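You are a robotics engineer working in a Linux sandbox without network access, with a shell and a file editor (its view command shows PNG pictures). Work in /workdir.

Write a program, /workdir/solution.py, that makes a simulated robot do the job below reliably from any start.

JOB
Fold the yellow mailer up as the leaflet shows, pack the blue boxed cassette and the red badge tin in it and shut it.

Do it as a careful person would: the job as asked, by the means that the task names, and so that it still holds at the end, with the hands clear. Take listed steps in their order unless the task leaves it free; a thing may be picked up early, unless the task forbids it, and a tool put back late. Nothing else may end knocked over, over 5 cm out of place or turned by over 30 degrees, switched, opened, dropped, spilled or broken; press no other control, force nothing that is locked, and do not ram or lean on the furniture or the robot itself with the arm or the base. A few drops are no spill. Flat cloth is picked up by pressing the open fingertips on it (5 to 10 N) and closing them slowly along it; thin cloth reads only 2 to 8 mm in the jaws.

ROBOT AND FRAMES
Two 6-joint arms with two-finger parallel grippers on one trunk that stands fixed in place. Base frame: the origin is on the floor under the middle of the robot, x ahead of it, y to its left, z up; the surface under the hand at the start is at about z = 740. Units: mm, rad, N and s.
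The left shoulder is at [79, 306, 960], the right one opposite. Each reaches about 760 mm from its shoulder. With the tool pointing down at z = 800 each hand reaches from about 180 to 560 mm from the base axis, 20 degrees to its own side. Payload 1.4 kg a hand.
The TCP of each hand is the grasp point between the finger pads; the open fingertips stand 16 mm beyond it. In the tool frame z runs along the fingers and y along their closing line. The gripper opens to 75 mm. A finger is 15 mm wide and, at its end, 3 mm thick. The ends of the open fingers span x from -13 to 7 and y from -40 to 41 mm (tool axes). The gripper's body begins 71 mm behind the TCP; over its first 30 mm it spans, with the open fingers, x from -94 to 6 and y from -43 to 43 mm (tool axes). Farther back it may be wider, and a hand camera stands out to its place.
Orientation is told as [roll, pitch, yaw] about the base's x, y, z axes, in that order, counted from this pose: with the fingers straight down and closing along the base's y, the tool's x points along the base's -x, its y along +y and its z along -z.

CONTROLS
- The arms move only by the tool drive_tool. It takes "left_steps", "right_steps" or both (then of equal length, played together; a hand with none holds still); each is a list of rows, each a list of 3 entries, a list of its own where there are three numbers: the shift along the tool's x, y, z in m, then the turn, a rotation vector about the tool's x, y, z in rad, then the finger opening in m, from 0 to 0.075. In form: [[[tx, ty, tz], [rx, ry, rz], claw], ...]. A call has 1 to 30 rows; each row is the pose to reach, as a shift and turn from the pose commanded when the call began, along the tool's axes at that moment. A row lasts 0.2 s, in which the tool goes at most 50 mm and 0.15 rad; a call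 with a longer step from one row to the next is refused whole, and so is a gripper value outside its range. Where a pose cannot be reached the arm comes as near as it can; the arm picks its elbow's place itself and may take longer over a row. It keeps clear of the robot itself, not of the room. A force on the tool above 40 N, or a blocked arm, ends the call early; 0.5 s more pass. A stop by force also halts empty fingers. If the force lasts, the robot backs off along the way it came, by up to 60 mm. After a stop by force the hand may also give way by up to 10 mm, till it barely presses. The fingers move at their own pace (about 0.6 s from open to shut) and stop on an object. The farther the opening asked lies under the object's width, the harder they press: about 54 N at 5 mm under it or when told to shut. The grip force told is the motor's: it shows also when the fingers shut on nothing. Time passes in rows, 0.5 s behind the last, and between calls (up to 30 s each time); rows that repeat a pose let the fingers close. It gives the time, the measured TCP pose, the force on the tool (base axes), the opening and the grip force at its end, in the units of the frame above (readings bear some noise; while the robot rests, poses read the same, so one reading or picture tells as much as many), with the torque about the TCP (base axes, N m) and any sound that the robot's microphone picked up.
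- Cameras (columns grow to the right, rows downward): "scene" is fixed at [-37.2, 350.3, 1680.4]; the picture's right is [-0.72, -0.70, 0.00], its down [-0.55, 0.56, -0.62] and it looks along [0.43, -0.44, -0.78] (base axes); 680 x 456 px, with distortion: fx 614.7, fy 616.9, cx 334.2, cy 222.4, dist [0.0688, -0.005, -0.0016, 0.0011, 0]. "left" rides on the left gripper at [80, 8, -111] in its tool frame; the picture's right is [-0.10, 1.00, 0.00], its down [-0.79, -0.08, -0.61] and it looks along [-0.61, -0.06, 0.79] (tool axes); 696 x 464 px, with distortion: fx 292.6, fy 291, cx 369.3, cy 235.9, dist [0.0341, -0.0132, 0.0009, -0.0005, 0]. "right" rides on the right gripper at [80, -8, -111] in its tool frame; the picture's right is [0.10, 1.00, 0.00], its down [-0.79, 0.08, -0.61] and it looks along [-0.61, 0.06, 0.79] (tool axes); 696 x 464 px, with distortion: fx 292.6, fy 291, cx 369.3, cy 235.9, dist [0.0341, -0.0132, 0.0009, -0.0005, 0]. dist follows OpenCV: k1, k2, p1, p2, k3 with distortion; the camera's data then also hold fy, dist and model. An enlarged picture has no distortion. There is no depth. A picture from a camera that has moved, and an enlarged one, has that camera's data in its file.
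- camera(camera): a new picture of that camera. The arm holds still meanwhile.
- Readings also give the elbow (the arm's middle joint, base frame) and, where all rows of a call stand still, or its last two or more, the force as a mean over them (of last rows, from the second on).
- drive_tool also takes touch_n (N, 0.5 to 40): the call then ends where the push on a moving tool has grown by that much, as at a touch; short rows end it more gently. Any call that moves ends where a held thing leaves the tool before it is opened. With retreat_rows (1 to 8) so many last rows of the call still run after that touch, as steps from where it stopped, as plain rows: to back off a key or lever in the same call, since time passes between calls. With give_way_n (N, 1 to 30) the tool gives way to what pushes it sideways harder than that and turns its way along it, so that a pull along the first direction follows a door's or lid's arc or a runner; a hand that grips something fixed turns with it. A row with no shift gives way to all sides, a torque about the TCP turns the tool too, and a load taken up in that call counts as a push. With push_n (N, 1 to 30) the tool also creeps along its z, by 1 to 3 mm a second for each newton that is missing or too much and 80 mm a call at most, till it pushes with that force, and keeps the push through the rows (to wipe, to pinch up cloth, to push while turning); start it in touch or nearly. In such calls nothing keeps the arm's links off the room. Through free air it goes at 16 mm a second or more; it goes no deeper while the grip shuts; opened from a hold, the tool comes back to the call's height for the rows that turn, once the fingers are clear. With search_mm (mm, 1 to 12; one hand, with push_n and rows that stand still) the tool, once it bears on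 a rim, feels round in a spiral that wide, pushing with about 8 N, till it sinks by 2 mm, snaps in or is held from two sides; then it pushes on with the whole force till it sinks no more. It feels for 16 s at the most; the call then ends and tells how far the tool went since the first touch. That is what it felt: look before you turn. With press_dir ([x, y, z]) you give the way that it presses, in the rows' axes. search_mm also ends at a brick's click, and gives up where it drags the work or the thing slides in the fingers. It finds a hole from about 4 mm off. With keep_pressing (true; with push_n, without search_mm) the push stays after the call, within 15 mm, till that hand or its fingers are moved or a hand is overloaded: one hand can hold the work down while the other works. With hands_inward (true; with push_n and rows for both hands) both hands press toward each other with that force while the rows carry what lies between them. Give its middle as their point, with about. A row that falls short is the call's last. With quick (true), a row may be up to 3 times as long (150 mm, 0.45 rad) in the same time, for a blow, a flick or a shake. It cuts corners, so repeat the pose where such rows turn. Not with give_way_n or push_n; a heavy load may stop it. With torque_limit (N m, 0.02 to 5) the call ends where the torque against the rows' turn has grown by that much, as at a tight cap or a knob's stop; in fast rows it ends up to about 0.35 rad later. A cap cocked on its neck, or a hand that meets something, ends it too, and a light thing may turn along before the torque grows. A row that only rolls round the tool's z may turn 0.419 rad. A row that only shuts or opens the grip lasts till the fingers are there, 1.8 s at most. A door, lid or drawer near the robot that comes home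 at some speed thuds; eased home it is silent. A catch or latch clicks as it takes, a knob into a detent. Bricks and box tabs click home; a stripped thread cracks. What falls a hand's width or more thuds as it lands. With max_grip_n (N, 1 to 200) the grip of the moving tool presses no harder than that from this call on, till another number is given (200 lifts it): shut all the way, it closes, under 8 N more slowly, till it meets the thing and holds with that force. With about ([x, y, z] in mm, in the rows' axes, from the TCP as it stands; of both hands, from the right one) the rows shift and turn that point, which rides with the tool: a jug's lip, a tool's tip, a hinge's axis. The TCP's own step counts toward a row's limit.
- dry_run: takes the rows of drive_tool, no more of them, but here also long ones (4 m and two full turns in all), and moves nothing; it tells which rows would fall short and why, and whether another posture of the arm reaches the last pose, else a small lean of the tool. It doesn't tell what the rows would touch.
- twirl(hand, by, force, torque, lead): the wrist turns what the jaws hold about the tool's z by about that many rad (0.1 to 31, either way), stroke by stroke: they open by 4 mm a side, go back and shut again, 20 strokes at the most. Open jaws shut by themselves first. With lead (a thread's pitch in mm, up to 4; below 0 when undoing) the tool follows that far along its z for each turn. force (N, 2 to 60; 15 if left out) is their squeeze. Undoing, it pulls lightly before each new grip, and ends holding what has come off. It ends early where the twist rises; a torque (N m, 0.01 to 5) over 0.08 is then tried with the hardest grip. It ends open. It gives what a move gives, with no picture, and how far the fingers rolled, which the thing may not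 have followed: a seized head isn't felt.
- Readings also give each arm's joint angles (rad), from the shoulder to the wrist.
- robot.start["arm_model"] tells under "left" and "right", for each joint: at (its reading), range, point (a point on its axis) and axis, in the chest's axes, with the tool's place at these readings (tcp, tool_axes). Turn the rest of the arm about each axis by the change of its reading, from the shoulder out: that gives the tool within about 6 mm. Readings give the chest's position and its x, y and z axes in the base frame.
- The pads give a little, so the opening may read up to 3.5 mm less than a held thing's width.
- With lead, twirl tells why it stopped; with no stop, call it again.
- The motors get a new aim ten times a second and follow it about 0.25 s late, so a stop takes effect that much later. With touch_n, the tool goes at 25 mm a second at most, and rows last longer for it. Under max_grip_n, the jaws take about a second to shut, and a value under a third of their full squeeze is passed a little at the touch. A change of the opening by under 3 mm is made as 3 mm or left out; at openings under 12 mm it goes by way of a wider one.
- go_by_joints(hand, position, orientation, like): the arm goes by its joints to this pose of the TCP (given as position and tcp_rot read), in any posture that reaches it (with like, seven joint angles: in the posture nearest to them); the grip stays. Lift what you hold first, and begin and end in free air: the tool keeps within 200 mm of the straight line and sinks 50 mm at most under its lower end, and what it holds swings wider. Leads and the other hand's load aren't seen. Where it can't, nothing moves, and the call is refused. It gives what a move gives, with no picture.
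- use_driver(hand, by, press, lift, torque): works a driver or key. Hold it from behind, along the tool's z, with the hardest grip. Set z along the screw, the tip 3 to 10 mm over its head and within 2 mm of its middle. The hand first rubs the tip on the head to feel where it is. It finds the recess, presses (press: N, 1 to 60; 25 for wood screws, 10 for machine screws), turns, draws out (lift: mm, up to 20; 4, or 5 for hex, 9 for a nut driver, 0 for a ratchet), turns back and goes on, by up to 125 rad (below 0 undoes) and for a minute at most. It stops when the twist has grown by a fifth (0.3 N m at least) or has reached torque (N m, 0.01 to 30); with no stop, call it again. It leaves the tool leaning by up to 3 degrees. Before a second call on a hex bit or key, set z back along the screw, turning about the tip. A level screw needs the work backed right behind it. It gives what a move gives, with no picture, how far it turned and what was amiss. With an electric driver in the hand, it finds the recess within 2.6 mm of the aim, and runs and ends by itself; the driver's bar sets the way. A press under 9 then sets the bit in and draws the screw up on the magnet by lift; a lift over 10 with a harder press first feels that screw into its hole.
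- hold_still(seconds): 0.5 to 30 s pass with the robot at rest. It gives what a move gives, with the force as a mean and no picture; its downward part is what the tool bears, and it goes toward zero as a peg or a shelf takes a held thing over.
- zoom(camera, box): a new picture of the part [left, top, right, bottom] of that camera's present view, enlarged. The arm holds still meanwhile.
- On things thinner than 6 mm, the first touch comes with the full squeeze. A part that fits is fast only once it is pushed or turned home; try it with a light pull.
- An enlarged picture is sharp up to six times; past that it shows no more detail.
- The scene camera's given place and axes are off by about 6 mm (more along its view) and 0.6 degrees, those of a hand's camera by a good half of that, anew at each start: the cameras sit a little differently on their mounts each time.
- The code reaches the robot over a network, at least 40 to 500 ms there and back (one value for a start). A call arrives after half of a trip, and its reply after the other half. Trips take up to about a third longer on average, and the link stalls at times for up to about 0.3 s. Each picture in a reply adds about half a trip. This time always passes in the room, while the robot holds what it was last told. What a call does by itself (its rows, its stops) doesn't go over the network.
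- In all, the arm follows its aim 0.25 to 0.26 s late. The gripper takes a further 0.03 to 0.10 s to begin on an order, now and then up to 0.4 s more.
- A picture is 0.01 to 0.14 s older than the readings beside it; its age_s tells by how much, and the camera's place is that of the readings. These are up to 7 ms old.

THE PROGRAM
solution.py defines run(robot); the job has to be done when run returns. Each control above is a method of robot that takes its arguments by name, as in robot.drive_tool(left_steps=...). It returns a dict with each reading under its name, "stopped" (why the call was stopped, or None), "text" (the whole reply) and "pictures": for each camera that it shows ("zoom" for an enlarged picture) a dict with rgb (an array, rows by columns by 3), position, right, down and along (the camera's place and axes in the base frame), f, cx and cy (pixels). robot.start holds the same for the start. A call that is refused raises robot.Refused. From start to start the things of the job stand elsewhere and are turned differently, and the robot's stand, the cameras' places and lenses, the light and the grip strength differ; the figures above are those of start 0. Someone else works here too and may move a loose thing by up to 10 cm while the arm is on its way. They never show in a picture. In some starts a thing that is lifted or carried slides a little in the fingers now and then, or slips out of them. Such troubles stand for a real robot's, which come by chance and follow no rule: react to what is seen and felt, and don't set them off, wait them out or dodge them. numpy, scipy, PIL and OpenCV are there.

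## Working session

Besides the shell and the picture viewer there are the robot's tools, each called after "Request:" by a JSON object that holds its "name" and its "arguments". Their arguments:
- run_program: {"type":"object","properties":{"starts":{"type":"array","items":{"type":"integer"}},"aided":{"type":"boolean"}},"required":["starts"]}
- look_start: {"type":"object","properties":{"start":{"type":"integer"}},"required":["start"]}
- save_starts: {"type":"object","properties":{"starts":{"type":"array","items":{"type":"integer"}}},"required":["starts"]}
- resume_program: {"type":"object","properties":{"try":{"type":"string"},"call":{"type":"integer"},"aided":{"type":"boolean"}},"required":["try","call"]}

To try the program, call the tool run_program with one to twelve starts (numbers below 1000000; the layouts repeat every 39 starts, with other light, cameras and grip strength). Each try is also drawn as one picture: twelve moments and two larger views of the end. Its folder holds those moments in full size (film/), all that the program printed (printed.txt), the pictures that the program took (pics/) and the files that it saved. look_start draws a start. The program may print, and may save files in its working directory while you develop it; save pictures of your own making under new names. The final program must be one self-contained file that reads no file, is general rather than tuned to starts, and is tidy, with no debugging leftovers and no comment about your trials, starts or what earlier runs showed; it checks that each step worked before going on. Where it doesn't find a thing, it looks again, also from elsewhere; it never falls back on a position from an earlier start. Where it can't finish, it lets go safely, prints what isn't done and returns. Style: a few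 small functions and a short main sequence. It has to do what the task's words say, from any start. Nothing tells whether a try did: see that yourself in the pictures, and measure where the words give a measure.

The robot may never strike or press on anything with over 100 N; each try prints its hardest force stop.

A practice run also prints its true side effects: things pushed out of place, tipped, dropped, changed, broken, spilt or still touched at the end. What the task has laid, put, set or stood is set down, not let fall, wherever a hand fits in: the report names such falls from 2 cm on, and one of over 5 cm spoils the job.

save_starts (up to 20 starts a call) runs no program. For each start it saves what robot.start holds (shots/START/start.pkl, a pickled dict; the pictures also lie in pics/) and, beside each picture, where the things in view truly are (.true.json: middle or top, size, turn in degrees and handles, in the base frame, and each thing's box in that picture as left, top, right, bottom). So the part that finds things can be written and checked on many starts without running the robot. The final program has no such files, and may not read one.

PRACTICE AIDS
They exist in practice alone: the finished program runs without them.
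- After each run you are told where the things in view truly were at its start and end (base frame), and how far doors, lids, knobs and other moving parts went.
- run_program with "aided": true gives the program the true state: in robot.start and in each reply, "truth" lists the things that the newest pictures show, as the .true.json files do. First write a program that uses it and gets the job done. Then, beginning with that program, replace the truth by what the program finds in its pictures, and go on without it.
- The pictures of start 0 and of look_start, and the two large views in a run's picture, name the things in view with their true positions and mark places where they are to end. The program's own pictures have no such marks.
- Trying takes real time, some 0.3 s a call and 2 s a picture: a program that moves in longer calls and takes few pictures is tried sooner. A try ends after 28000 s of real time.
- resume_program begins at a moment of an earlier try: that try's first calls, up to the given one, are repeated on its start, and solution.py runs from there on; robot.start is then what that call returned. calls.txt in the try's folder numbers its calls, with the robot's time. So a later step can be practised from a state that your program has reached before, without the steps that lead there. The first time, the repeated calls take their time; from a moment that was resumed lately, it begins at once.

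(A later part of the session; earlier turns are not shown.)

```bash
cd /workdir && ls -la . dev runs | head -100 && cat build.sh
```

```text
.:
total 76
drwxr-xr-x  7 agent agent  4096 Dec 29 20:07 .
drwxr-xr-x 22 root  root   4096 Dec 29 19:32 ..
-rwxr-xr-x  1 agent agent   207 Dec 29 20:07 build.sh
drwxr-xr-x  2 agent agent  4096 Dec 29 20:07 dev
-rw-r--r--  1 agent agent   718 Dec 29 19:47 montage.py
drwxr-xr-x  2 agent agent  4096 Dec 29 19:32 pics
drwxr-xr-x 13 agent agent  4096 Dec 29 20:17 runs
drwxr-xr-x 42 agent agent  4096 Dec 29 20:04 shots
-rw-r--r--  1 agent agent 34104 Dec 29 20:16 solution.py
drwxr-xr-x  3 agent agent  4096 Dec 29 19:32 start0

dev:
total 68
drwxr-xr-x 2 agent agent  4096 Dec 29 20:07 .
drwxr-xr-x 7 agent agent  4096 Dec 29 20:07 ..
-rw-r--r-- 1 agent agent  7865 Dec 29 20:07 a_geom.py
-rw-r--r-- 1 agent agent 13632 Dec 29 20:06 b_vision.py
-rw-r--r-- 1 agent agent  1119 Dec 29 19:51 base0.py
-rw-r--r-- 1 agent agent  6031 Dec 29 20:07 c_rig.py
-rw-r--r-- 1 agent agent  3630 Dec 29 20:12 dbg.py
-rw-r--r-- 1 agent agent  3927 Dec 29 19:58 flat.py
-rw-r--r-- 1 agent agent  1259 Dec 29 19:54 kin.py
-rw-r--r-- 1 agent agent   362 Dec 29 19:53 rect.py
-rw-r--r-- 1 agent agent  2177 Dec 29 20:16 x1.py
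-rw-r--r-- 1 agent agent   769 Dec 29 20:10 x_common.py

runs:
total 52
drwxr-xr-x 13 agent agent 4096 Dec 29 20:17 .
drwxr-xr-x  7 agent agent 4096 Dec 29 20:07 ..
drwxr-xr-x  4 agent agent 4096 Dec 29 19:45 002_start0
drwxr-xr-x  4 agent agent 4096 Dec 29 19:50 003_start0
drwxr-xr-x  4 agent agent 4096 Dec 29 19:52 004_start2
drwxr-xr-x  4 agent agent 4096 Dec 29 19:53 005_start10
drwxr-xr-x  4 agent agent 4096 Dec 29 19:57 006_start14
drwxr-xr-x  4 agent agent 4096 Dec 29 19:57 006_start3
drwxr-xr-x  4 agent agent 4096 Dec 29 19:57 006_start6
drwxr-xr-x  4 agent agent 4096 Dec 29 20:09 008_start14
drwxr-xr-x  4 agent agent 4096 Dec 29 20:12 009_start3
drwxr-xr-x  4 agent agent 4096 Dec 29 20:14 010_start3
drwxr-xr-x  4 agent agent 4096 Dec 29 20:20 011_start3
#!/bin/bash
# usage: build.sh main.py  -> solution.py
cd /workdir; cat dev/a_geom.py dev/b_vision.py dev/c_rig.py dev/dbg.py "$@" > solution.py; python3 -c "import ast;ast.parse(open('solution.py').read())"
```

```bash
cd /workdir && cat dev/a_geom.py dev/b_vision.py
```

```text
import cv2
import numpy as np
from scipy.ndimage import map_coordinates
from scipy.spatial.transform import Rotation

X, Y, Z = np.eye(3)
TABLE = 740.0
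HALF_CARD = 1.4


class Failed(Exception):
    """A step could not be done."""


# ---------------------------------------------------------------- frames (4 x 4; mm, degrees)

def unit(v):
    return np.asarray(v, float) / np.linalg.norm(v)


def frame(rot=None, pos=(0, 0, 0)):
    t = np.eye(4)
    t[:3, :3] = np.eye(3) if rot is None else rot
    t[:3, 3] = pos
    return t


def shift(x=0, y=0, z=0):
    return frame(pos=(x, y, z))


def turn(axis, angle, about=(0, 0, 0)):
    rot = cv2.Rodrigues(np.asarray(axis, float) * np.radians(angle))[0]
    return frame(rot, about - rot @ about)


def twist(v):
    """The small move given by a shift (mm) and a rotation vector (degrees)."""
    return frame(cv2.Rodrigues(np.radians(v[3:]))[0], v[:3])


def inv(t):
    return frame(t[:3, :3].T, -t[:3, :3].T @ t[:3, 3])


def carry(t, points):
    return np.asarray(points, float) @ t[:3, :3].T + t[:3, 3]


def rotvec(t):
    return Rotation.from_matrix(t[:3, :3]).as_rotvec(degrees=True)


def apart(a, b):
    """Distance and angle between two frames."""
    return np.linalg.norm(a[:3, 3] - b[:3, 3]), np.linalg.norm(rotvec(inv(a) @ b))


def between(a, b, part):
    d = inv(a) @ b
    return a @ twist(np.r_[d[:3, 3], rotvec(d)] * part)


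# ---------------------------------------------------------------- the mailer's die cut

def mirrored(half):
    return half + [(-x, y) for x, y in half[::-1] if x]


def die_cut():
    """Panel name -> parent, point on its crease, the crease's axis, outline in the flat blank.

    The blank's x runs along the box to its right, y toward the lid. Outlines run anticlockwise.
    """
    notch = [(11, -115.5), (10, -111), (7.7, -107.6), (4.4, -105.3), (0, -104.4)][::-1]
    panels = {
        'base': (None, (0, 0), X, mirrored([(83.2, -54), (83.2, 54)])),
        'front': ('base', (0, -54), -X, mirrored(notch + [(80, -115.5), (80, -54)])),
        'back': ('base', (0, 54), X, mirrored([(80, 54), (80, 114.8)])),
        'lid': ('back', (0, 114.8), X, mirrored([(72, 114.8), (72, 219.5)])),
        'tuck': ('lid', (0, 219.5), X, mirrored([(68, 219.5), (68, 250), (66.5, 260.2), (62, 268),
                                                 (56.4, 272), (50, 274.5), (42, 275.2)]))}
    ear = [(80, 58), (126.3, 58), (130, 62), (130, 97.8), (105, 112), (80, 113.3)]
    wing = [(72, 117.5), (81, 119), (88.6, 122), (98, 128.2), (109.2, 139.6), (121.5, 156.8),
            (124.6, 162.3), (124.5, 195), (72, 213.4)]
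    sides = {'front ear': ('front', 80, [(x, -y) for x, y in ear[::-1]]),
             'back ear': ('back', 80, ear),
             'wing': ('lid', 72, wing),
             'outer': ('base', 83.2, [(83.2, -55.6), (144.4, -55.6), (144.4, 55.6), (83.2, 55.6)]),
             'top': ('outer', 144.4, [(144.4, -52), (151, -52), (151, 52), (144.4, 52)]),
             'inner': ('top', 151, [(151, -51.8), (210.5, -48.6), (210.5, 48.6), (151, 51.8)])}
    for s in (1, -1):
        for name, (parent, x, outline) in sides.items():
            panels[name, s] = ((parent, s) if parent in sides else parent, (s * x, 0), -s * Y,
                               [(s * u, v) for u, v in outline[::s]])
    return {name: (parent, np.array([*point, 0.0]), axis, np.array(outline, float))
            for name, (parent, point, axis, outline) in panels.items()}


PANELS = die_cut()
NAMES = list(PANELS)
SLOTS = [np.array([(x - 2.7, y - 11.6), (x - 2.7, y + 11.6), (x + 2.7, y + 11.6), (x + 2.7, y - 11.6)])
         for x in (-77, 77) for y in (-28.5, 28.5)]


def panel_map():
    """Which panel lies where in the flat blank: 2 cells a millimetre, -1 for none."""
    cells = np.full((1200, 1200), -1, np.int16)
    for k, (*_, outline) in enumerate(PANELS.values()):
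        cv2.fillPoly(cells, [np.round(outline * 2 + 600).astype(np.int32)], k)
    return cells


PANEL_MAP = panel_map()


def panel_at(points):
    cell = np.clip(np.nan_to_num(points[..., :2]) * 2 + 600.5, 0, 1199).astype(int)
    return PANEL_MAP[cell[..., 1], cell[..., 0]]


def edge_samples():
    """Points along the panels' edges, their outward normals, their panels, and the panels beyond."""
    found = []
    outlines = [(k, p[3]) for k, p in enumerate(PANELS.values())] + [(0, slot) for slot in SLOTS]
    for k, outline in outlines:
        for a, b in zip(outline, np.roll(outline, -1, 0)):
            count = int(np.linalg.norm(b - a) / 5 + 0.3)
            normal = unit([b[1] - a[1], a[0] - b[0], 0])
            found += [(np.r_[a + (b - a) * (i + 0.5) / count, 0], normal, k) for i in range(count)]
    points, normals, owner = map(np.array, zip(*found))
    beyond = panel_at(points + normals)
    return points, normals, owner, np.where(beyond == owner, -1, beyond)


EDGE_POINTS, EDGE_NORMALS, EDGE_OWNER, EDGE_BEYOND = edge_samples()


def folded(base, angles):
    """Each panel's frame, which takes points of the flat blank to where they are now."""
    frames = {'base': base}
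    for name, angle in zip(NAMES[1:], angles):
        parent, point, axis, _ = PANELS[name]
        frames[name] = frames[parent] @ turn(axis, angle, point)
    return frames


# ---------------------------------------------------------------- arms

TOOL_DOWN = np.diag([-1.0, 1.0, -1.0])
JOINTS = [0, 1, 3, 4, 5, 6]
TIP = 15.5


def read_pose(reply, hand):
    rot = Rotation.from_euler('xyz', reply[hand + '_tcp_rot']).as_matrix() @ TOOL_DOWN
    return frame(rot, reply[hand + '_position'])


def hand_hulls(gap):
    """Convex pieces of a hand in its tool frame: two fingers, the body, the wrist, the camera."""
    def block(xs, ys, zs):
        return np.array([(x, y, z) for x in xs for y in ys for z in zs], float)
    finger = np.array([(7, 0, 16), (7, 3, 16), (-4, 0, 16), (-4, 3, 16), (7, 0, -71), (7, 25, -71),
                       (7, 25, -58), (-78, 0, -58), (-78, 25, -58), (-95, 0, -71), (-95, 25, -71)], float)
    return [(finger + (0, gap / 2, 0)) * (1, s, 1) for s in (1, -1)] + [
        block((-95, 7), (-45, 45), (-101, -61)), block((-76, -12), (-32, 32), (-260, -101)),
        block((62, 102), (-24, 24), (-135, -95)), block((-12, 70), (-12, 12), (-135, -112))]


class Chain:
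    """One arm's kinematics; angles in degrees."""

    def __init__(self, model, chest):
        self.zero = np.degrees(model['at'])[JOINTS]
        self.limits = np.degrees(model['range'])[JOINTS].T
        self.points = np.array(model['point'])[JOINTS] + chest
        self.axes = np.array([unit(model['axis'][j]) for j in JOINTS])
        rot = Rotation.from_matrix(np.transpose(model['tool_axes'])).as_matrix()
        self.tool = frame(rot, np.add(model['tcp'], chest))

    def links(self, q):
        frames = [np.eye(4)]
        for axis, angle, point in zip(self.axes, q - self.zero, self.points):
            frames.append(frames[-1] @ turn(axis, angle, point))
        return frames[1:]

    def pose(self, q):
        return self.links(q)[-1] @ self.tool

    def solve(self, goal, q):
        """Joint angles that reach a pose, sought from q on, and by how much they miss it."""
        for _ in range(40):
            links = self.links(q)
            now = links[-1] @ self.tool
            error = np.r_[(goal[:3, 3] - now[:3, 3]) / 4, rotvec(goal @ inv(now))]
            if abs(error).max() < 0.005:
                break
            axes = np.array([t[:3, :3] @ a for t, a in zip(links, self.axes)])
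            arms = now[:3, 3] - np.array([carry(t, p) for t, p in zip(links, self.points)])
            jac = np.hstack([np.radians(np.cross(axes, arms)) / 4, axes]).T
            step = np.linalg.solve(jac.T @ jac + 1e-3 * np.eye(6), jac.T @ error)
            q = np.clip(q + step * min(1, 25 / abs(step).max()), *self.limits)
        return q, abs(error).max()


# ---------------------------------------------------------------- pictures

class View:
    """A picture, its lens, and where the robot says that it was taken."""

    def __init__(self, camera, picture, joints, gaps):
        self.camera, self.joints, self.gaps = camera, joints, gaps
        self.told = frame(np.transpose([picture[k] for k in ('right', 'down', 'along')]), picture['position'])
        self.focal = np.array([picture['f'], picture.get('fy') or picture['f']])
        self.centre = np.array([picture['cx'], picture['cy']])
        self.dist = np.array(picture['dist'] if 'dist' in picture else np.zeros(5), float)
        self.rgb = cv2.GaussianBlur(picture['rgb'].astype(np.float32), (0, 0), 0.7)
        self.size = np.array(self.rgb.shape[1::-1])
        _, green, blue = np.moveaxis(self.rgb, 2, 0)
        self.glow = green - blue
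        self.yellow = self.glow / (green + blue + 15)

    def project(self, pose, points):
        """Pixels of points; those behind or far beside the camera land outside the picture."""
        p = carry(inv(pose), points)
        x, y = np.moveaxis(np.clip(p[..., :2] / np.maximum(p[..., 2:], 1e-3), -2, 2), -1, 0)
        k1, k2, p1, p2, k3 = self.dist
        r2 = np.minimum(x * x + y * y, 3)
        gain = 1 + r2 * (k1 + r2 * (k2 + r2 * k3))
        return self.centre + self.focal * np.stack([x * gain + 2 * p1 * x * y + p2 * (r2 + 2 * x * x),
                                                    y * gain + 2 * p2 * x * y + p1 * (r2 + 2 * y * y)], -1)

    def shows(self, pixels, margin=3):
        return ((pixels > margin) & (pixels < self.size - 1 - margin)).all(-1)


def sample(image, pixels):
    return map_coordinates(image, [pixels[..., 1], pixels[..., 0]], order=1, mode='nearest')


def hidden_by_card(frames, eye, points, owner):
    hidden = np.zeros(len(points), bool)
    for k, t in enumerate(frames.values()):
        start, ends = carry(inv(t), eye), carry(inv(t), points)
        with np.errstate(divide='ignore', invalid='ignore'):
            part = start[2] / (start[2] - ends[:, 2])
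            hit = start + part[:, None] * (ends - start)
            ahead = (part > 0) & ((1 - part) * np.linalg.norm(ends - start, axis=1) > 2)
        hidden |= ahead & (panel_at(hit) == k) & (owner != k)
    return hidden


def visible_edges(frames, eye):
    """Samples on the edges that bound the card as seen from eye: flat points, normals, panels."""
    side = np.array([np.sign(carry(inv(t), eye)[2]) for t in frames.values()])
    crease = EDGE_BEYOND >= 0
    keep = ~crease | (side[EDGE_OWNER] != side[EDGE_BEYOND])
    points = EDGE_POINTS + HALF_CARD * (side[EDGE_OWNER, None] * Z + 0.7 * crease[:, None] * EDGE_NORMALS)
    stack = np.array(list(frames.values()))[EDGE_OWNER]
    world = place(stack, points)
    facing = abs(np.sum(stack[:, :3, 2] * (world - eye), 1)) / np.linalg.norm(world - eye, axis=1)
    keep &= (facing > 0.12) & ~hidden_by_card(frames, eye, place(stack, points - 2 * EDGE_NORMALS), EDGE_OWNER)
    keep &= ~hidden_by_card(frames, eye, world, EDGE_OWNER)
    return points[keep], EDGE_NORMALS[keep], EDGE_OWNER[keep]


def place(stack, points):
    return np.einsum('nij,nj->ni', stack[:, :3, :3], points) + stack[:, :3, 3]


def edge_strength(view, pixels, normals, steps):
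    """How much the card seems to end at each of so many steps along the normals (0 to about 1)."""
    line = pixels[:, None] + normals[:, None] * np.arange(steps[0] - 2, steps[-1] + 2.1, 0.5)[:, None]
    yellow, glow = sample(view.yellow, line), sample(view.glow, line)
    drop = (glow[:, 3:-5] - glow[:, 5:-3]) / (glow[:, :-8].clip(0) + 10) + yellow[:, 3:-5] - yellow[:, 5:-3]
    return drop * np.clip((yellow[:, :-8] - 0.3) / 0.15, 0, 1)


def find_edges(view, pixels, normals, reach):
    """Offsets along the normals to the card's edges within reach, and which of them were found."""
    steps = np.arange(-np.ceil(reach.max()), np.ceil(reach.max()) + 0.1, 0.5)
    strength = edge_strength(view, pixels, normals, steps)
    best = np.argmax(np.minimum(strength, 0.35 + 0.2 * strength) * np.clip(1 - 0.5 * (steps / reach[:, None]) ** 2, 0, 1), 1)
    best = np.clip(best, 1, len(steps) - 2)
    a, b, c = (strength[np.arange(len(best)), best + i] for i in (-1, 0, 1))
    offsets = steps[best] + 0.5 * np.clip(0.5 * (a - c) / np.minimum(a - 2 * b + c, -1e-6), -1, 1)
    return offsets, (b > 0.1) & (abs(offsets) < reach)


# ---------------------------------------------------------------- what is known of the scene

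class World:
    """Mean and covariance of the mailer's pose and folds, the joints' errors and the cameras' errors."""

    BOX, FOLDS, SCENE = slice(0, 3), slice(3, 19), slice(43, 49)
    OFFSETS = {'left': slice(19, 25), 'right': slice(31, 37)}
    MOUNTS = {'left': slice(25, 31), 'right': slice(37, 43), 'scene': SCENE}
    JITTER = np.array([0.6, 0.6, 0.6, 0.15, 0.15, 0.15])

    def __init__(self, start):
        self.chains = {h: Chain(start['arm_model'][h], np.array(start['chest position'])) for h in self.OFFSETS}
        self.lens = {h: inv(read_pose(start, h)) @ View(h, start['pictures'][h], None, None).told for h in self.chains}
        arm = [0.8, 0.6, 0.6, 1.8, 1.8, 1.8, 3, 3, 3.5, 0.35, 0.35, 0.35]
        self.x = np.zeros(49)
        self.cov = np.diag(np.r_[15, 15, 4, [0.2] * 16, arm, arm, 5, 5, 8, 0.6, 0.6, 0.6] ** 2)

    def box(self, x=None):
        x = self.x if x is None else x
        return shift(x[0], x[1], TABLE + HALF_CARD) @ turn(Z, x[2])

    def panels(self, x=None):
        return folded(self.box(x), (self.x if x is None else x)[self.FOLDS])

    def angle(self, name):
        return self.x[2 + NAMES.index(name)]

    def doubt(self, index, spread, value=None):
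        """Something may have changed by about spread, or is now near value."""
        self.cov[index, index] += np.square(spread)
        if value is not None:
            self.x[index] = value

    def expect(self, name, angle, spread):
        self.doubt(2 + NAMES.index(name), spread, angle)

    def tool(self, hand, joints, x=None):
        """Where a tool truly is at these readings."""
        return self.chains[hand].pose(joints + (self.x if x is None else x)[self.OFFSETS[hand]])

    def camera(self, view, x=None):
        x = self.x if x is None else x
        mount = twist(x[self.MOUNTS[view.camera]])
        if view.camera == 'scene':
            return view.told @ mount
        return self.tool(view.camera, view.joints[view.camera], x) @ self.lens[view.camera] @ mount

    def hand_mask(self, view):
        """Where in the picture the hands and forearms are."""
        mask = np.zeros(view.size[::-1], np.uint8)
        pose = self.camera(view)
        for hand, chain in self.chains.items():
            tool = self.tool(hand, view.joints[hand])
            pieces = [carry(tool, p) for p in hand_hulls(view.gaps[hand])[:4 if hand == view.camera else 6]]
            if hand != view.camera:
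                joints = [carry(t, p) for t, p in zip(chain.links(view.joints[hand]), chain.points)]
                ball = 45 * np.r_[np.eye(3), -np.eye(3)]
                pieces += [np.r_[a + ball, b + ball] for a, b in zip(joints[1:4], joints[2:5])]
            for piece in pieces:
                piece = np.concatenate([piece + part * (piece[:, None] - piece) for part in (0.25, 0.5)]).reshape(-1, 3)
                piece = piece[carry(inv(pose), piece)[:, 2] > 15]
                if len(piece):
                    cv2.fillConvexPoly(mask, cv2.convexHull(view.project(pose, piece).astype(np.int32)), 1)
        return cv2.dilate(mask, np.ones((9, 9), np.uint8))

    def edges(self, view, mask, x, pose):
        """Visible edge samples: flat points, their panels, their pixels and their normals there."""
        frames = self.panels(x)
        points, normals, owner = visible_edges(frames, pose[:3, 3])
        stack = np.array(list(frames.values()))[owner]
        pixels, out, along = (view.project(pose, place(stack, points + d))
                              for d in (0, normals / 2, np.cross(Z, normals) / 2))
        across = (along - pixels) @ [[0, 1], [-1, 0]]
        across *= (np.sign(np.sum(across * (out - pixels), 1)) / (np.linalg.norm(across, axis=1) + 1e-9))[:, None]
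        keep = view.shows(pixels) & (sample(mask, pixels) == 0)
        return points[keep], owner[keep], pixels[keep], across[keep]

    def slopes(self, view, x, pose, points, owner):
        """How the pixels of these samples move with the state and with the picture's own jitter."""
        frames = self.panels(x)
        world = place(np.array(list(frames.values()))[owner], points)
        pixels = view.project(pose, world)
        jac = np.zeros((len(points), 2, len(x) + 6))
        for i in range(19):
            nudged = np.array(list(self.panels(x + 0.1 * (np.arange(len(x)) == i)).values()))
            jac[..., i] = (view.project(pose, place(nudged[owner], points)) - pixels) / 0.1
        for i in range(6):
            jac[..., len(x) + i] = (view.project(pose @ twist(0.1 * np.eye(6)[i]), world) - pixels) / 0.1
        before = inv(self.camera(view, x))
        for i in np.r_[self.MOUNTS[view.camera], self.OFFSETS.get(view.camera, slice(0))]:
            move = before @ self.camera(view, x + 0.1 * (np.arange(len(x)) == i))
            jac[..., i] = jac[..., len(x):] @ np.r_[move[:3, 3], rotvec(move)] / 0.1
        return jac

    def fit(self, views):
        """Corrects the state by the card's edges in these pictures. Gives the share of edges found, by panel."""
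        n = len(self.x)
        prior = np.r_[self.x, np.zeros(6 * len(views))]
        cov = np.diag(np.r_[np.zeros(n), np.tile(self.JITTER, len(views)) ** 2])
        cov[:n, :n] = self.cov
        state, stiffness, masks = prior.copy(), np.linalg.inv(cov), [self.hand_mask(v) for v in views]
        for narrowing in (1, 1, 0.7, 0.5, 0.3, 0.2, 0.1, 0.05, 0, 0):
            rows, offsets, reaches, noises, owners, hits = [], [], [], [], [], []
            for k, view in enumerate(views):
                own = slice(n + 6 * k, n + 6 * k + 6)
                pose = self.camera(view, state[:n]) @ twist(state[own])
                points, owner, pixels, across = self.edges(view, masks[k], state[:n], pose)
                if not len(points):
                    continue
                slope = np.einsum('ni,nij->nj', across, self.slopes(view, state[:n], pose, points, owner))
                jac = np.zeros((len(points), len(state)))
                jac[:, :n], jac[:, own] = slope[:, :n], slope[:, n:]
                scale = np.linalg.norm(slope[:, n:n + 2], axis=1)
                reach = np.clip(2.5 * narrowing * np.sqrt(np.sum(jac @ cov * jac, 1)), 2 + scale, 50)
                offset, hit = find_edges(view, pixels, across, reach)
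                for part, values in zip((rows, offsets, reaches, noises, owners, hits),
                                        (jac, offset, reach, 1 + scale, owner, hit)):
                    part.append(values)
            if not rows:
                return {}
            jac, offset, reach, noise, owner, hit = map(np.concatenate, (rows, offsets, reaches, noises, owners, hits))
            step = np.zeros(len(state))
            for tolerance in (1, 0.5, 0.3, 0.3, 0.3):
                weight = hit / (1 + ((offset - jac @ step) / (tolerance * reach)) ** 2) ** 2
                weight /= noise ** 2 + (0.5 * reach * (narrowing > 0)) ** 2
                information = stiffness + jac.T * weight @ jac
                step = np.linalg.solve(information, jac.T * weight @ offset - stiffness @ (state - prior))
            state += step
        self.x, self.cov = state[:n], np.linalg.inv(information)[:n, :n]
        good = hit & (abs(offset - jac @ step) < 0.7 * noise)
        return {NAMES[k]: (good[owner == k].sum(), (owner == k).sum()) for k in np.unique(owner)}

    def fit_fingertips(self, view):
        """Corrects a hand camera's mount by where it sees the open fingertips. Tells whether it saw both."""
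        tips = np.array([(6.5, s * (view.gaps[view.camera] / 2 + 1.5), 15.3) for s in (-1, 1)])
        mount = self.MOUNTS[view.camera]

        def pixels(x):
            return view.project(self.lens[view.camera] @ twist(x[mount]), tips).ravel()
        seen = [fingertip(view, guess) for guess in pixels(self.x).reshape(2, 2)]
        if any(p is None for p in seen):
            return False
        jac = np.transpose([(pixels(self.x + 0.1 * e) - pixels(self.x)) / 0.1 for e in np.eye(len(self.x))])
        error, spread = np.ravel(seen) - pixels(self.x), jac @ self.cov @ jac.T + 0.5 * np.eye(4)
        if error @ np.linalg.solve(spread, error) > 25:
            return False
        gain = self.cov @ jac.T @ np.linalg.inv(spread)
        self.x, self.cov = self.x + gain @ error, self.cov - gain @ jac @ self.cov
        return True


def fingertip(view, guess):
    """The apex of the dark finger that points up the picture near guess, or None."""
    u, v = np.round(guess).astype(int) - 30
    patch = cv2.resize(view.rgb[v:v + 70, u:u + 60, 0], None, fx=4, fy=4, interpolation=cv2.INTER_CUBIC)
    ground, finger = np.median(patch[:60]), np.percentile(patch[-30:], 8)
    _, labels = cv2.connectedComponents((patch < (ground + finger) / 2).astype(np.uint8))
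    blob = labels == np.bincount(labels[-1][labels[-1] > 0], minlength=2).argmax()
    rows, columns = np.nonzero(blob)
    if finger > 0.6 * ground or not len(rows) or not 0 < rows.min() < 230 or not 40 < blob[rows.min() + 40].sum() < 88:
        return None
    return u + columns[rows < rows.min() + 10].mean() / 4 - 0.375, v + rows.min() / 4 - 0.5
```

```bash
cd /workdir && cat dev/c_rig.py dev/dbg.py dev/x_common.py dev/x1.py
```

```text
# ---------------------------------------------------------------- moving and looking

HANDS = ('left', 'right')
SIDE = {'left': 1, 'right': -1}


def tips_at(point, along, across, tip=(1.5, 0, TIP)):
    """The tool pose with its fingers along one direction, its y about across, and a tool point at point."""
    z = unit(along)
    x = unit(np.cross(across, z))
    return frame(np.transpose([x, np.cross(z, x), z]), point) @ shift(*-np.array(tip, float))


class Rig:
    """The robot, driven in true poses."""

    def __init__(self, robot):
        self.robot, self.world = robot, World(robot.start)
        self.note(robot.start)
        self.command = dict(self.joints)
        self.opening = {h: 75.0 for h in HANDS}

    def note(self, reply):
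        self.reply = reply
        self.gaps = {h: reply[h + '_finger_gap'] for h in HANDS}
        self.joints = {h: chain.solve(read_pose(reply, h), np.degrees(reply[h + '_joint angles'])[JOINTS])[0]
                       for h, chain in self.world.chains.items()}

    def pose(self, hand):
        return self.world.tool(hand, self.joints[hand])

    def aim(self, hand):
        return self.world.tool(hand, self.command[hand])

    def readings_for(self, hand, pose, near):
        """The joint readings at which the tool truly has this pose."""
        offsets = self.world.x[self.world.OFFSETS[hand]]
        q, miss = self.world.chains[hand].solve(pose, near + offsets)
        if miss > 1:
            raise Failed(f'the {hand} hand cannot reach {np.round(pose[:3, 3])}')
        return q - offsets

    def play(self, tracks, **options):
        """Plays rows of (joint readings, opening) for one hand or both. Tells why it stopped, if it did."""
        for first in range(0, len(next(iter(tracks.values()))), 30):
            steps = {}
            for hand, track in tracks.items():
                chain, part = self.world.chains[hand], track[first:first + 30]
                moves = [inv(chain.pose(self.command[hand])) @ chain.pose(q) for q, _ in part]
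                steps[hand + '_steps'] = [[(t[:3, 3] / 1000).tolist(), np.radians(rotvec(t)).tolist(), gap / 1000]
                                          for t, (_, gap) in zip(moves, part)]
                self.command[hand], self.opening[hand] = part[-1]
            self.note(self.robot.drive_tool(**steps, **options))
            if self.reply['stopped']:
                self.command.update({h: self.joints[h] for h in tracks})
                return self.reply['stopped']
        return None

    def move(self, speed=25, rest=0, left=None, right=None, **options):
        """Straight moves through waypoints, each a pose or (pose, opening); speed is in mm a row."""
        routes = {h: r if isinstance(r, list) else [r] for h, r in zip(HANDS, (left, right)) if r is not None}
        now = {h: (self.aim(h), self.opening[h]) for h in routes}
        tracks = {h: [] for h in routes}
        for k in range(max(map(len, routes.values()))):
            goals = {h: r[min(k, len(r) - 1)] for h, r in routes.items()}
            goals = {h: g if isinstance(g, tuple) else (g, now[h][1]) for h, g in goals.items()}
            spans = np.array([apart(now[h][0], goals[h][0]) for h in routes])
            count = int(np.ceil(max(spans[:, 0].max() / speed, spans[:, 1].max() / min(7, 0.6 * speed), 0.01)))
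            for h, track in tracks.items():
                (a, gap_a), (b, gap_b) = now[h], goals[h]
                for part in np.arange(1, count + 1) / count:
                    q = self.readings_for(h, between(a, b, part), track[-1][0] if track else self.command[h])
                    track.append((q, gap_a + (gap_b - gap_a) * part))
            now = goals
        return self.play({h: t + t[-1:] * rest for h, t in tracks.items()}, **options)

    def swing(self, left=None, right=None):
        """Goes through free air, joint by joint, to a pose or (pose, opening)."""
        goals = {h: g if isinstance(g, tuple) else (g, self.opening[h])
                 for h, g in zip(HANDS, (left, right)) if g is not None}
        ends = {h: self.readings_for(h, g[0], self.world.chains[h].zero) for h, g in goals.items()}
        count = 2
        for h, end in ends.items():
            poses = [self.world.chains[h].pose(q) for q in np.linspace(self.command[h], end, 11)]
            count = max(count, int(np.ceil(10 * (np.array([apart(*p) for p in zip(poses, poses[1:])]) / (42, 7.5)).max())))
        self.play({h: [(q, goals[h][1]) for q in np.linspace(self.command[h], end, count + 1)[1:]]
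                   for h, end in ends.items()})
        for h in ends:
            distance, angle = apart(self.pose(h), self.aim(h))
            if distance > 12 or angle > 5:
                self.command[h] = self.joints[h]

    def settle(self, hand, pose, within=1.2):
        """Creeps on till the tool, in free air, is at the pose in spite of the joints' friction."""
        for _ in range(3):
            error = pose[:3, 3] - self.pose(hand)[:3, 3]
            if np.linalg.norm(error) < within:
                break
            self.move(rest=1, **{hand: shift(*0.8 * error) @ self.aim(hand)})

    def view(self, camera):
        """A new picture; the scene camera's is enlarged about the mailer."""
        if camera == 'scene':
            whole = View(camera, self.robot.start['pictures'][camera], self.joints, self.gaps)
            corners = [carry(t, np.c_[PANELS[n][3], 0 * PANELS[n][3][:, 0]]) for n, t in self.world.panels().items()]
            pixels = whole.project(self.world.camera(whole), np.concatenate(corners))
            box = np.r_[np.maximum(pixels.min(0) - 25, 0), np.minimum(pixels.max(0) + 25, whole.size)]
            picture = self.robot.zoom(camera=camera, box=box.astype(int).tolist())['pictures']['zoom']
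        else:
            picture = self.robot.camera(camera=camera)['pictures'][camera]
        return View(camera, picture, self.joints, self.gaps)

    def look(self, *cameras):
        return self.world.fit([self.view(c) for c in cameras])


def overlay(world, view, scale=1):
    im = np.clip(view.rgb, 0, 255)
    im = (255 * (im / 255) ** 0.8).astype(np.uint8)
    if scale != 1: im = cv2.resize(im, None, fx=scale, fy=scale, interpolation=cv2.INTER_CUBIC)
    mask = world.hand_mask(view)
    _, _, pixels, across = world.edges(view, mask, world.x, world.camera(view))
    if len(pixels):
        off, hit = find_edges(view, pixels, across, np.full(len(pixels), 3.0))
        for p, o, h in zip(pixels, off, hit):
            cv2.circle(im, tuple(np.round((p + .5) * scale - .5).astype(int)), 1, (0, 0, 255) if h and abs(o) < 1.8 else (255, 0, 0), -1)
    cs, _ = cv2.findContours(mask, cv2.RETR_LIST, cv2.CHAIN_APPROX_SIMPLE)
    cv2.drawContours(im, [(c * scale).astype(np.int32) for c in cs], -1, (0, 160, 0), 1)
    return im[..., ::-1]


import pickle, copy
np.set_printoptions(suppress=True, precision=1, linewidth=220)
TRUTH = {}


def short(n):
    return n if isinstance(n, str) else n[0] + ('R' if n[1] > 0 else 'L')


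class Spy:
    """Wraps the robot in development: numbers calls, keeps the truth."""
    def __init__(self, robot):
        self._r = robot; self.start = robot.start; self.n = 0; self.Refused = robot.Refused; self.keep(robot.start)
    def keep(self, r):
        if r.get('pictures') or self.n == 0:
            self.fresh = {t['name'].replace('yellow mailer ', ''): t for t in r.get('truth', [])}
            TRUTH.update(self.fresh)
    def __getattr__(self, name):
        def call(**kw):
            self.n += 1
            r = getattr(self._r, name)(**kw)
            self.keep(r)
            odd = [l for l in r['text'].split('\n') if not l.startswith(('t:', 'left_', 'right_', 'chest', 'left joints', 'right joints', 'taken', 'stop')) and 'f, cx and cy' not in l]
            if odd or r['stopped']: print(f'   [{self.n}] {name}:', r['stopped'], '|', ' / '.join(odd)[:300])
            return r
        return call


def state(rig, tag=''):
    W = rig.world; s = f'[{rig.robot.n}] {tag}'
    for h in HANDS:
        B = inv(W.box())
        s += f' | {h[0]} tip {carry(B @ rig.pose(h), (1.5, 0, TIP))} aim {carry(B @ rig.aim(h), (1.5, 0, TIP))} dr {apart(rig.pose(h), rig.aim(h))[1]:.1f} F {B[:3,:3] @ rig.reply[h + "_ft_force"]} g {rig.gaps[h]}'
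    print(s)


def truth(rig, tag=''):
    f = rig.robot.fresh
    print(f'[{rig.robot.n}] {tag} TRUTH', {k: t['now'] for k, t in f.items() if 'now' in t and abs(t['now']) > 0.5}, [(t['centre'], t['yaw'], t['tilt']) for k, t in f.items() if k == 'yellow mailer'])


def snap(rig, tag, cams=('scene',)):
    vs = [rig.view(c) for c in cams]
    truth(rig, tag)
    return vs


def save_state(rig, name):
    pickle.dump((rig.world, rig.command, rig.opening, rig.robot.start['pictures']['scene'], rig.robot.n), open(name, 'wb'))


import builtins
_LOG = open('log.txt', 'a') if __name__ != '__main__' else None
def print(*a, **k):
    builtins.print(*a, **k, file=_LOG, flush=True)

_view_init, _fit = View.__init__, World.fit
def _vi(self, camera, picture, joints, gaps):
    _view_init(self, camera, picture, joints, gaps); self.args = (camera, picture, joints, gaps)
View.__init__ = _vi
FITS = [0]
def _f(self, views, *a, **k):
    before = copy.deepcopy(self)
    out = _fit(self, views, *a, **k)
    if _LOG:
        FITS[0] += 1
        pickle.dump((before.__dict__ | {'chains': None}, [v.args for v in views], self.x, dict(TRUTH)), open(f'fit{FITS[0]:03d}.pkl', 'wb'))
        ims = [cv2.copyMakeBorder(i := overlay(self, v), 0, max(0, 464 - i.shape[0]), 0, 0, 0)[:464] for v in views]
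        cv2.imwrite(f'fit{FITS[0]:03d}.jpg', np.hstack(ims))
    return out
World.fit = _f


def calibrate_aided(rig):
    W = rig.world
    m = TRUTH['yellow mailer']; W.x[:3] = *m['centre'][:2], m['yaw']
    c = np.r_[W.x[:2], TABLE]
    for lean, yaw, out, up in ((0, 10, 130, 130), (25, 70, 140, 90), (-5, 0, 130, 60)):
        goals = {h: shift(*c + (-20, s * out, up)) @ turn(X, -s * lean) @ turn(Z, -s * yaw) @ frame(TOOL_DOWN) for h, s in SIDE.items()}
        rig.swing(**goals)
        vs = [rig.view(h) for h in HANDS]
        print([W.fit_fingertips(v) for v in vs], np.sum(list(W.fit(vs).values()), 0), W.x[:3])
    print(W.x[19:31], W.x[31:43])


def press(rig, hand, pose, depth=8):
    rig.move(**{hand: shift(z=12) @ pose})
    rig.settle(hand, shift(z=12) @ pose)
    rig.move(speed=6, rest=1, **{hand: shift(z=-12 - depth) @ rig.aim(hand)})


def lean_dir(x=0, y=0):
    return unit((np.tan(np.radians(x)), np.tan(np.radians(y)), -1))


def run(robot):
    rig = Rig(Spy(robot)); W = rig.world
    calibrate_aided(rig)
    B = W.box()
    hold = B @ tips_at((30, 30, 1.4), lean_dir(-35), -X)
    rig.swing(right=(shift(z=50) @ hold, 0), left=B @ tips_at((-140, -90, 80), -Z, -X))
    press(rig, 'right', hold, 6); state(rig, 'hold')
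    tip = (1.5, -37.5, TIP)
    def at(y, z, lean=7): return B @ tips_at((-45, y, z), lean_dir(0, lean), Y, tip)
    def st(tag): print(f'[{rig.robot.n}]', tag, 'tip', carry(inv(B) @ rig.pose('left'), tip), 'aim', carry(inv(B) @ rig.aim('left'), tip), 'F', B[:3, :3].T @ rig.reply['left_ft_force'])
    def arc(a, r, lean=7): return at(-54 - r * np.cos(np.radians(a)), r * np.sin(np.radians(a)), lean)
    rig.swing(left=at(-119, 40))
    press(rig, 'left', at(-119, -1), 3); st('down')
    rig.move(speed=4, left=[at(-110, -2), at(-102, -1)]); st('in')
    for a, r in ((10, 48), (20, 48), (30, 48), (40, 46), (50, 44)):
        rig.move(speed=4, left=arc(a, r)); st(a); snap(rig, '', ('left',))
    for a, r in ((60, 44), (75, 44), (90, 44), (110, 44), (130, 44)):
        rig.move(speed=4, left=arc(a, r, max(7, a - 60))); st(a); snap(rig, '', ('left',))
        if a >= 75:
            rig.move(speed=8, left=arc(a - 45, 44, 7)); snap(rig, 'released', ('left',))
    snap(rig, 'x')
    rig.robot.hold_still(seconds=15); snap(rig, 'later', ('left',))
    rig.move(left=at(-100, 110)); rig.swing(left=B @ tips_at((-200, -60, 130), -Z, -X))
    rig.move(right=B @ tips_at((30, 30, 20), lean_dir(-35), -X))
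    hold = B @ tips_at((120, 0, 1.4), -Z, -X)
    rig.move(right=shift(z=20) @ hold)
    press(rig, 'right', hold, 2); state(rig, 'hold')
    rig.move(speed=8, right=shift(y=-40) @ rig.aim('right')); state(rig, 'dragged'); snap(rig, 'drag', ('right',))
    rig.move(right=(shift(z=20) @ rig.aim('right'), 75))
    hold = shift(y=-30) @ B @ tips_at((20, 10, 1.4), -Z, -X)
    rig.move(right=shift(z=20) @ hold)
    press(rig, 'right', hold, 2); state(rig, 'hold')
    rig.move(speed=8, right=rig.aim('right') @ turn(Z, 25)); state(rig, 'twisted'); snap(rig, 'twist', ('right',))
```

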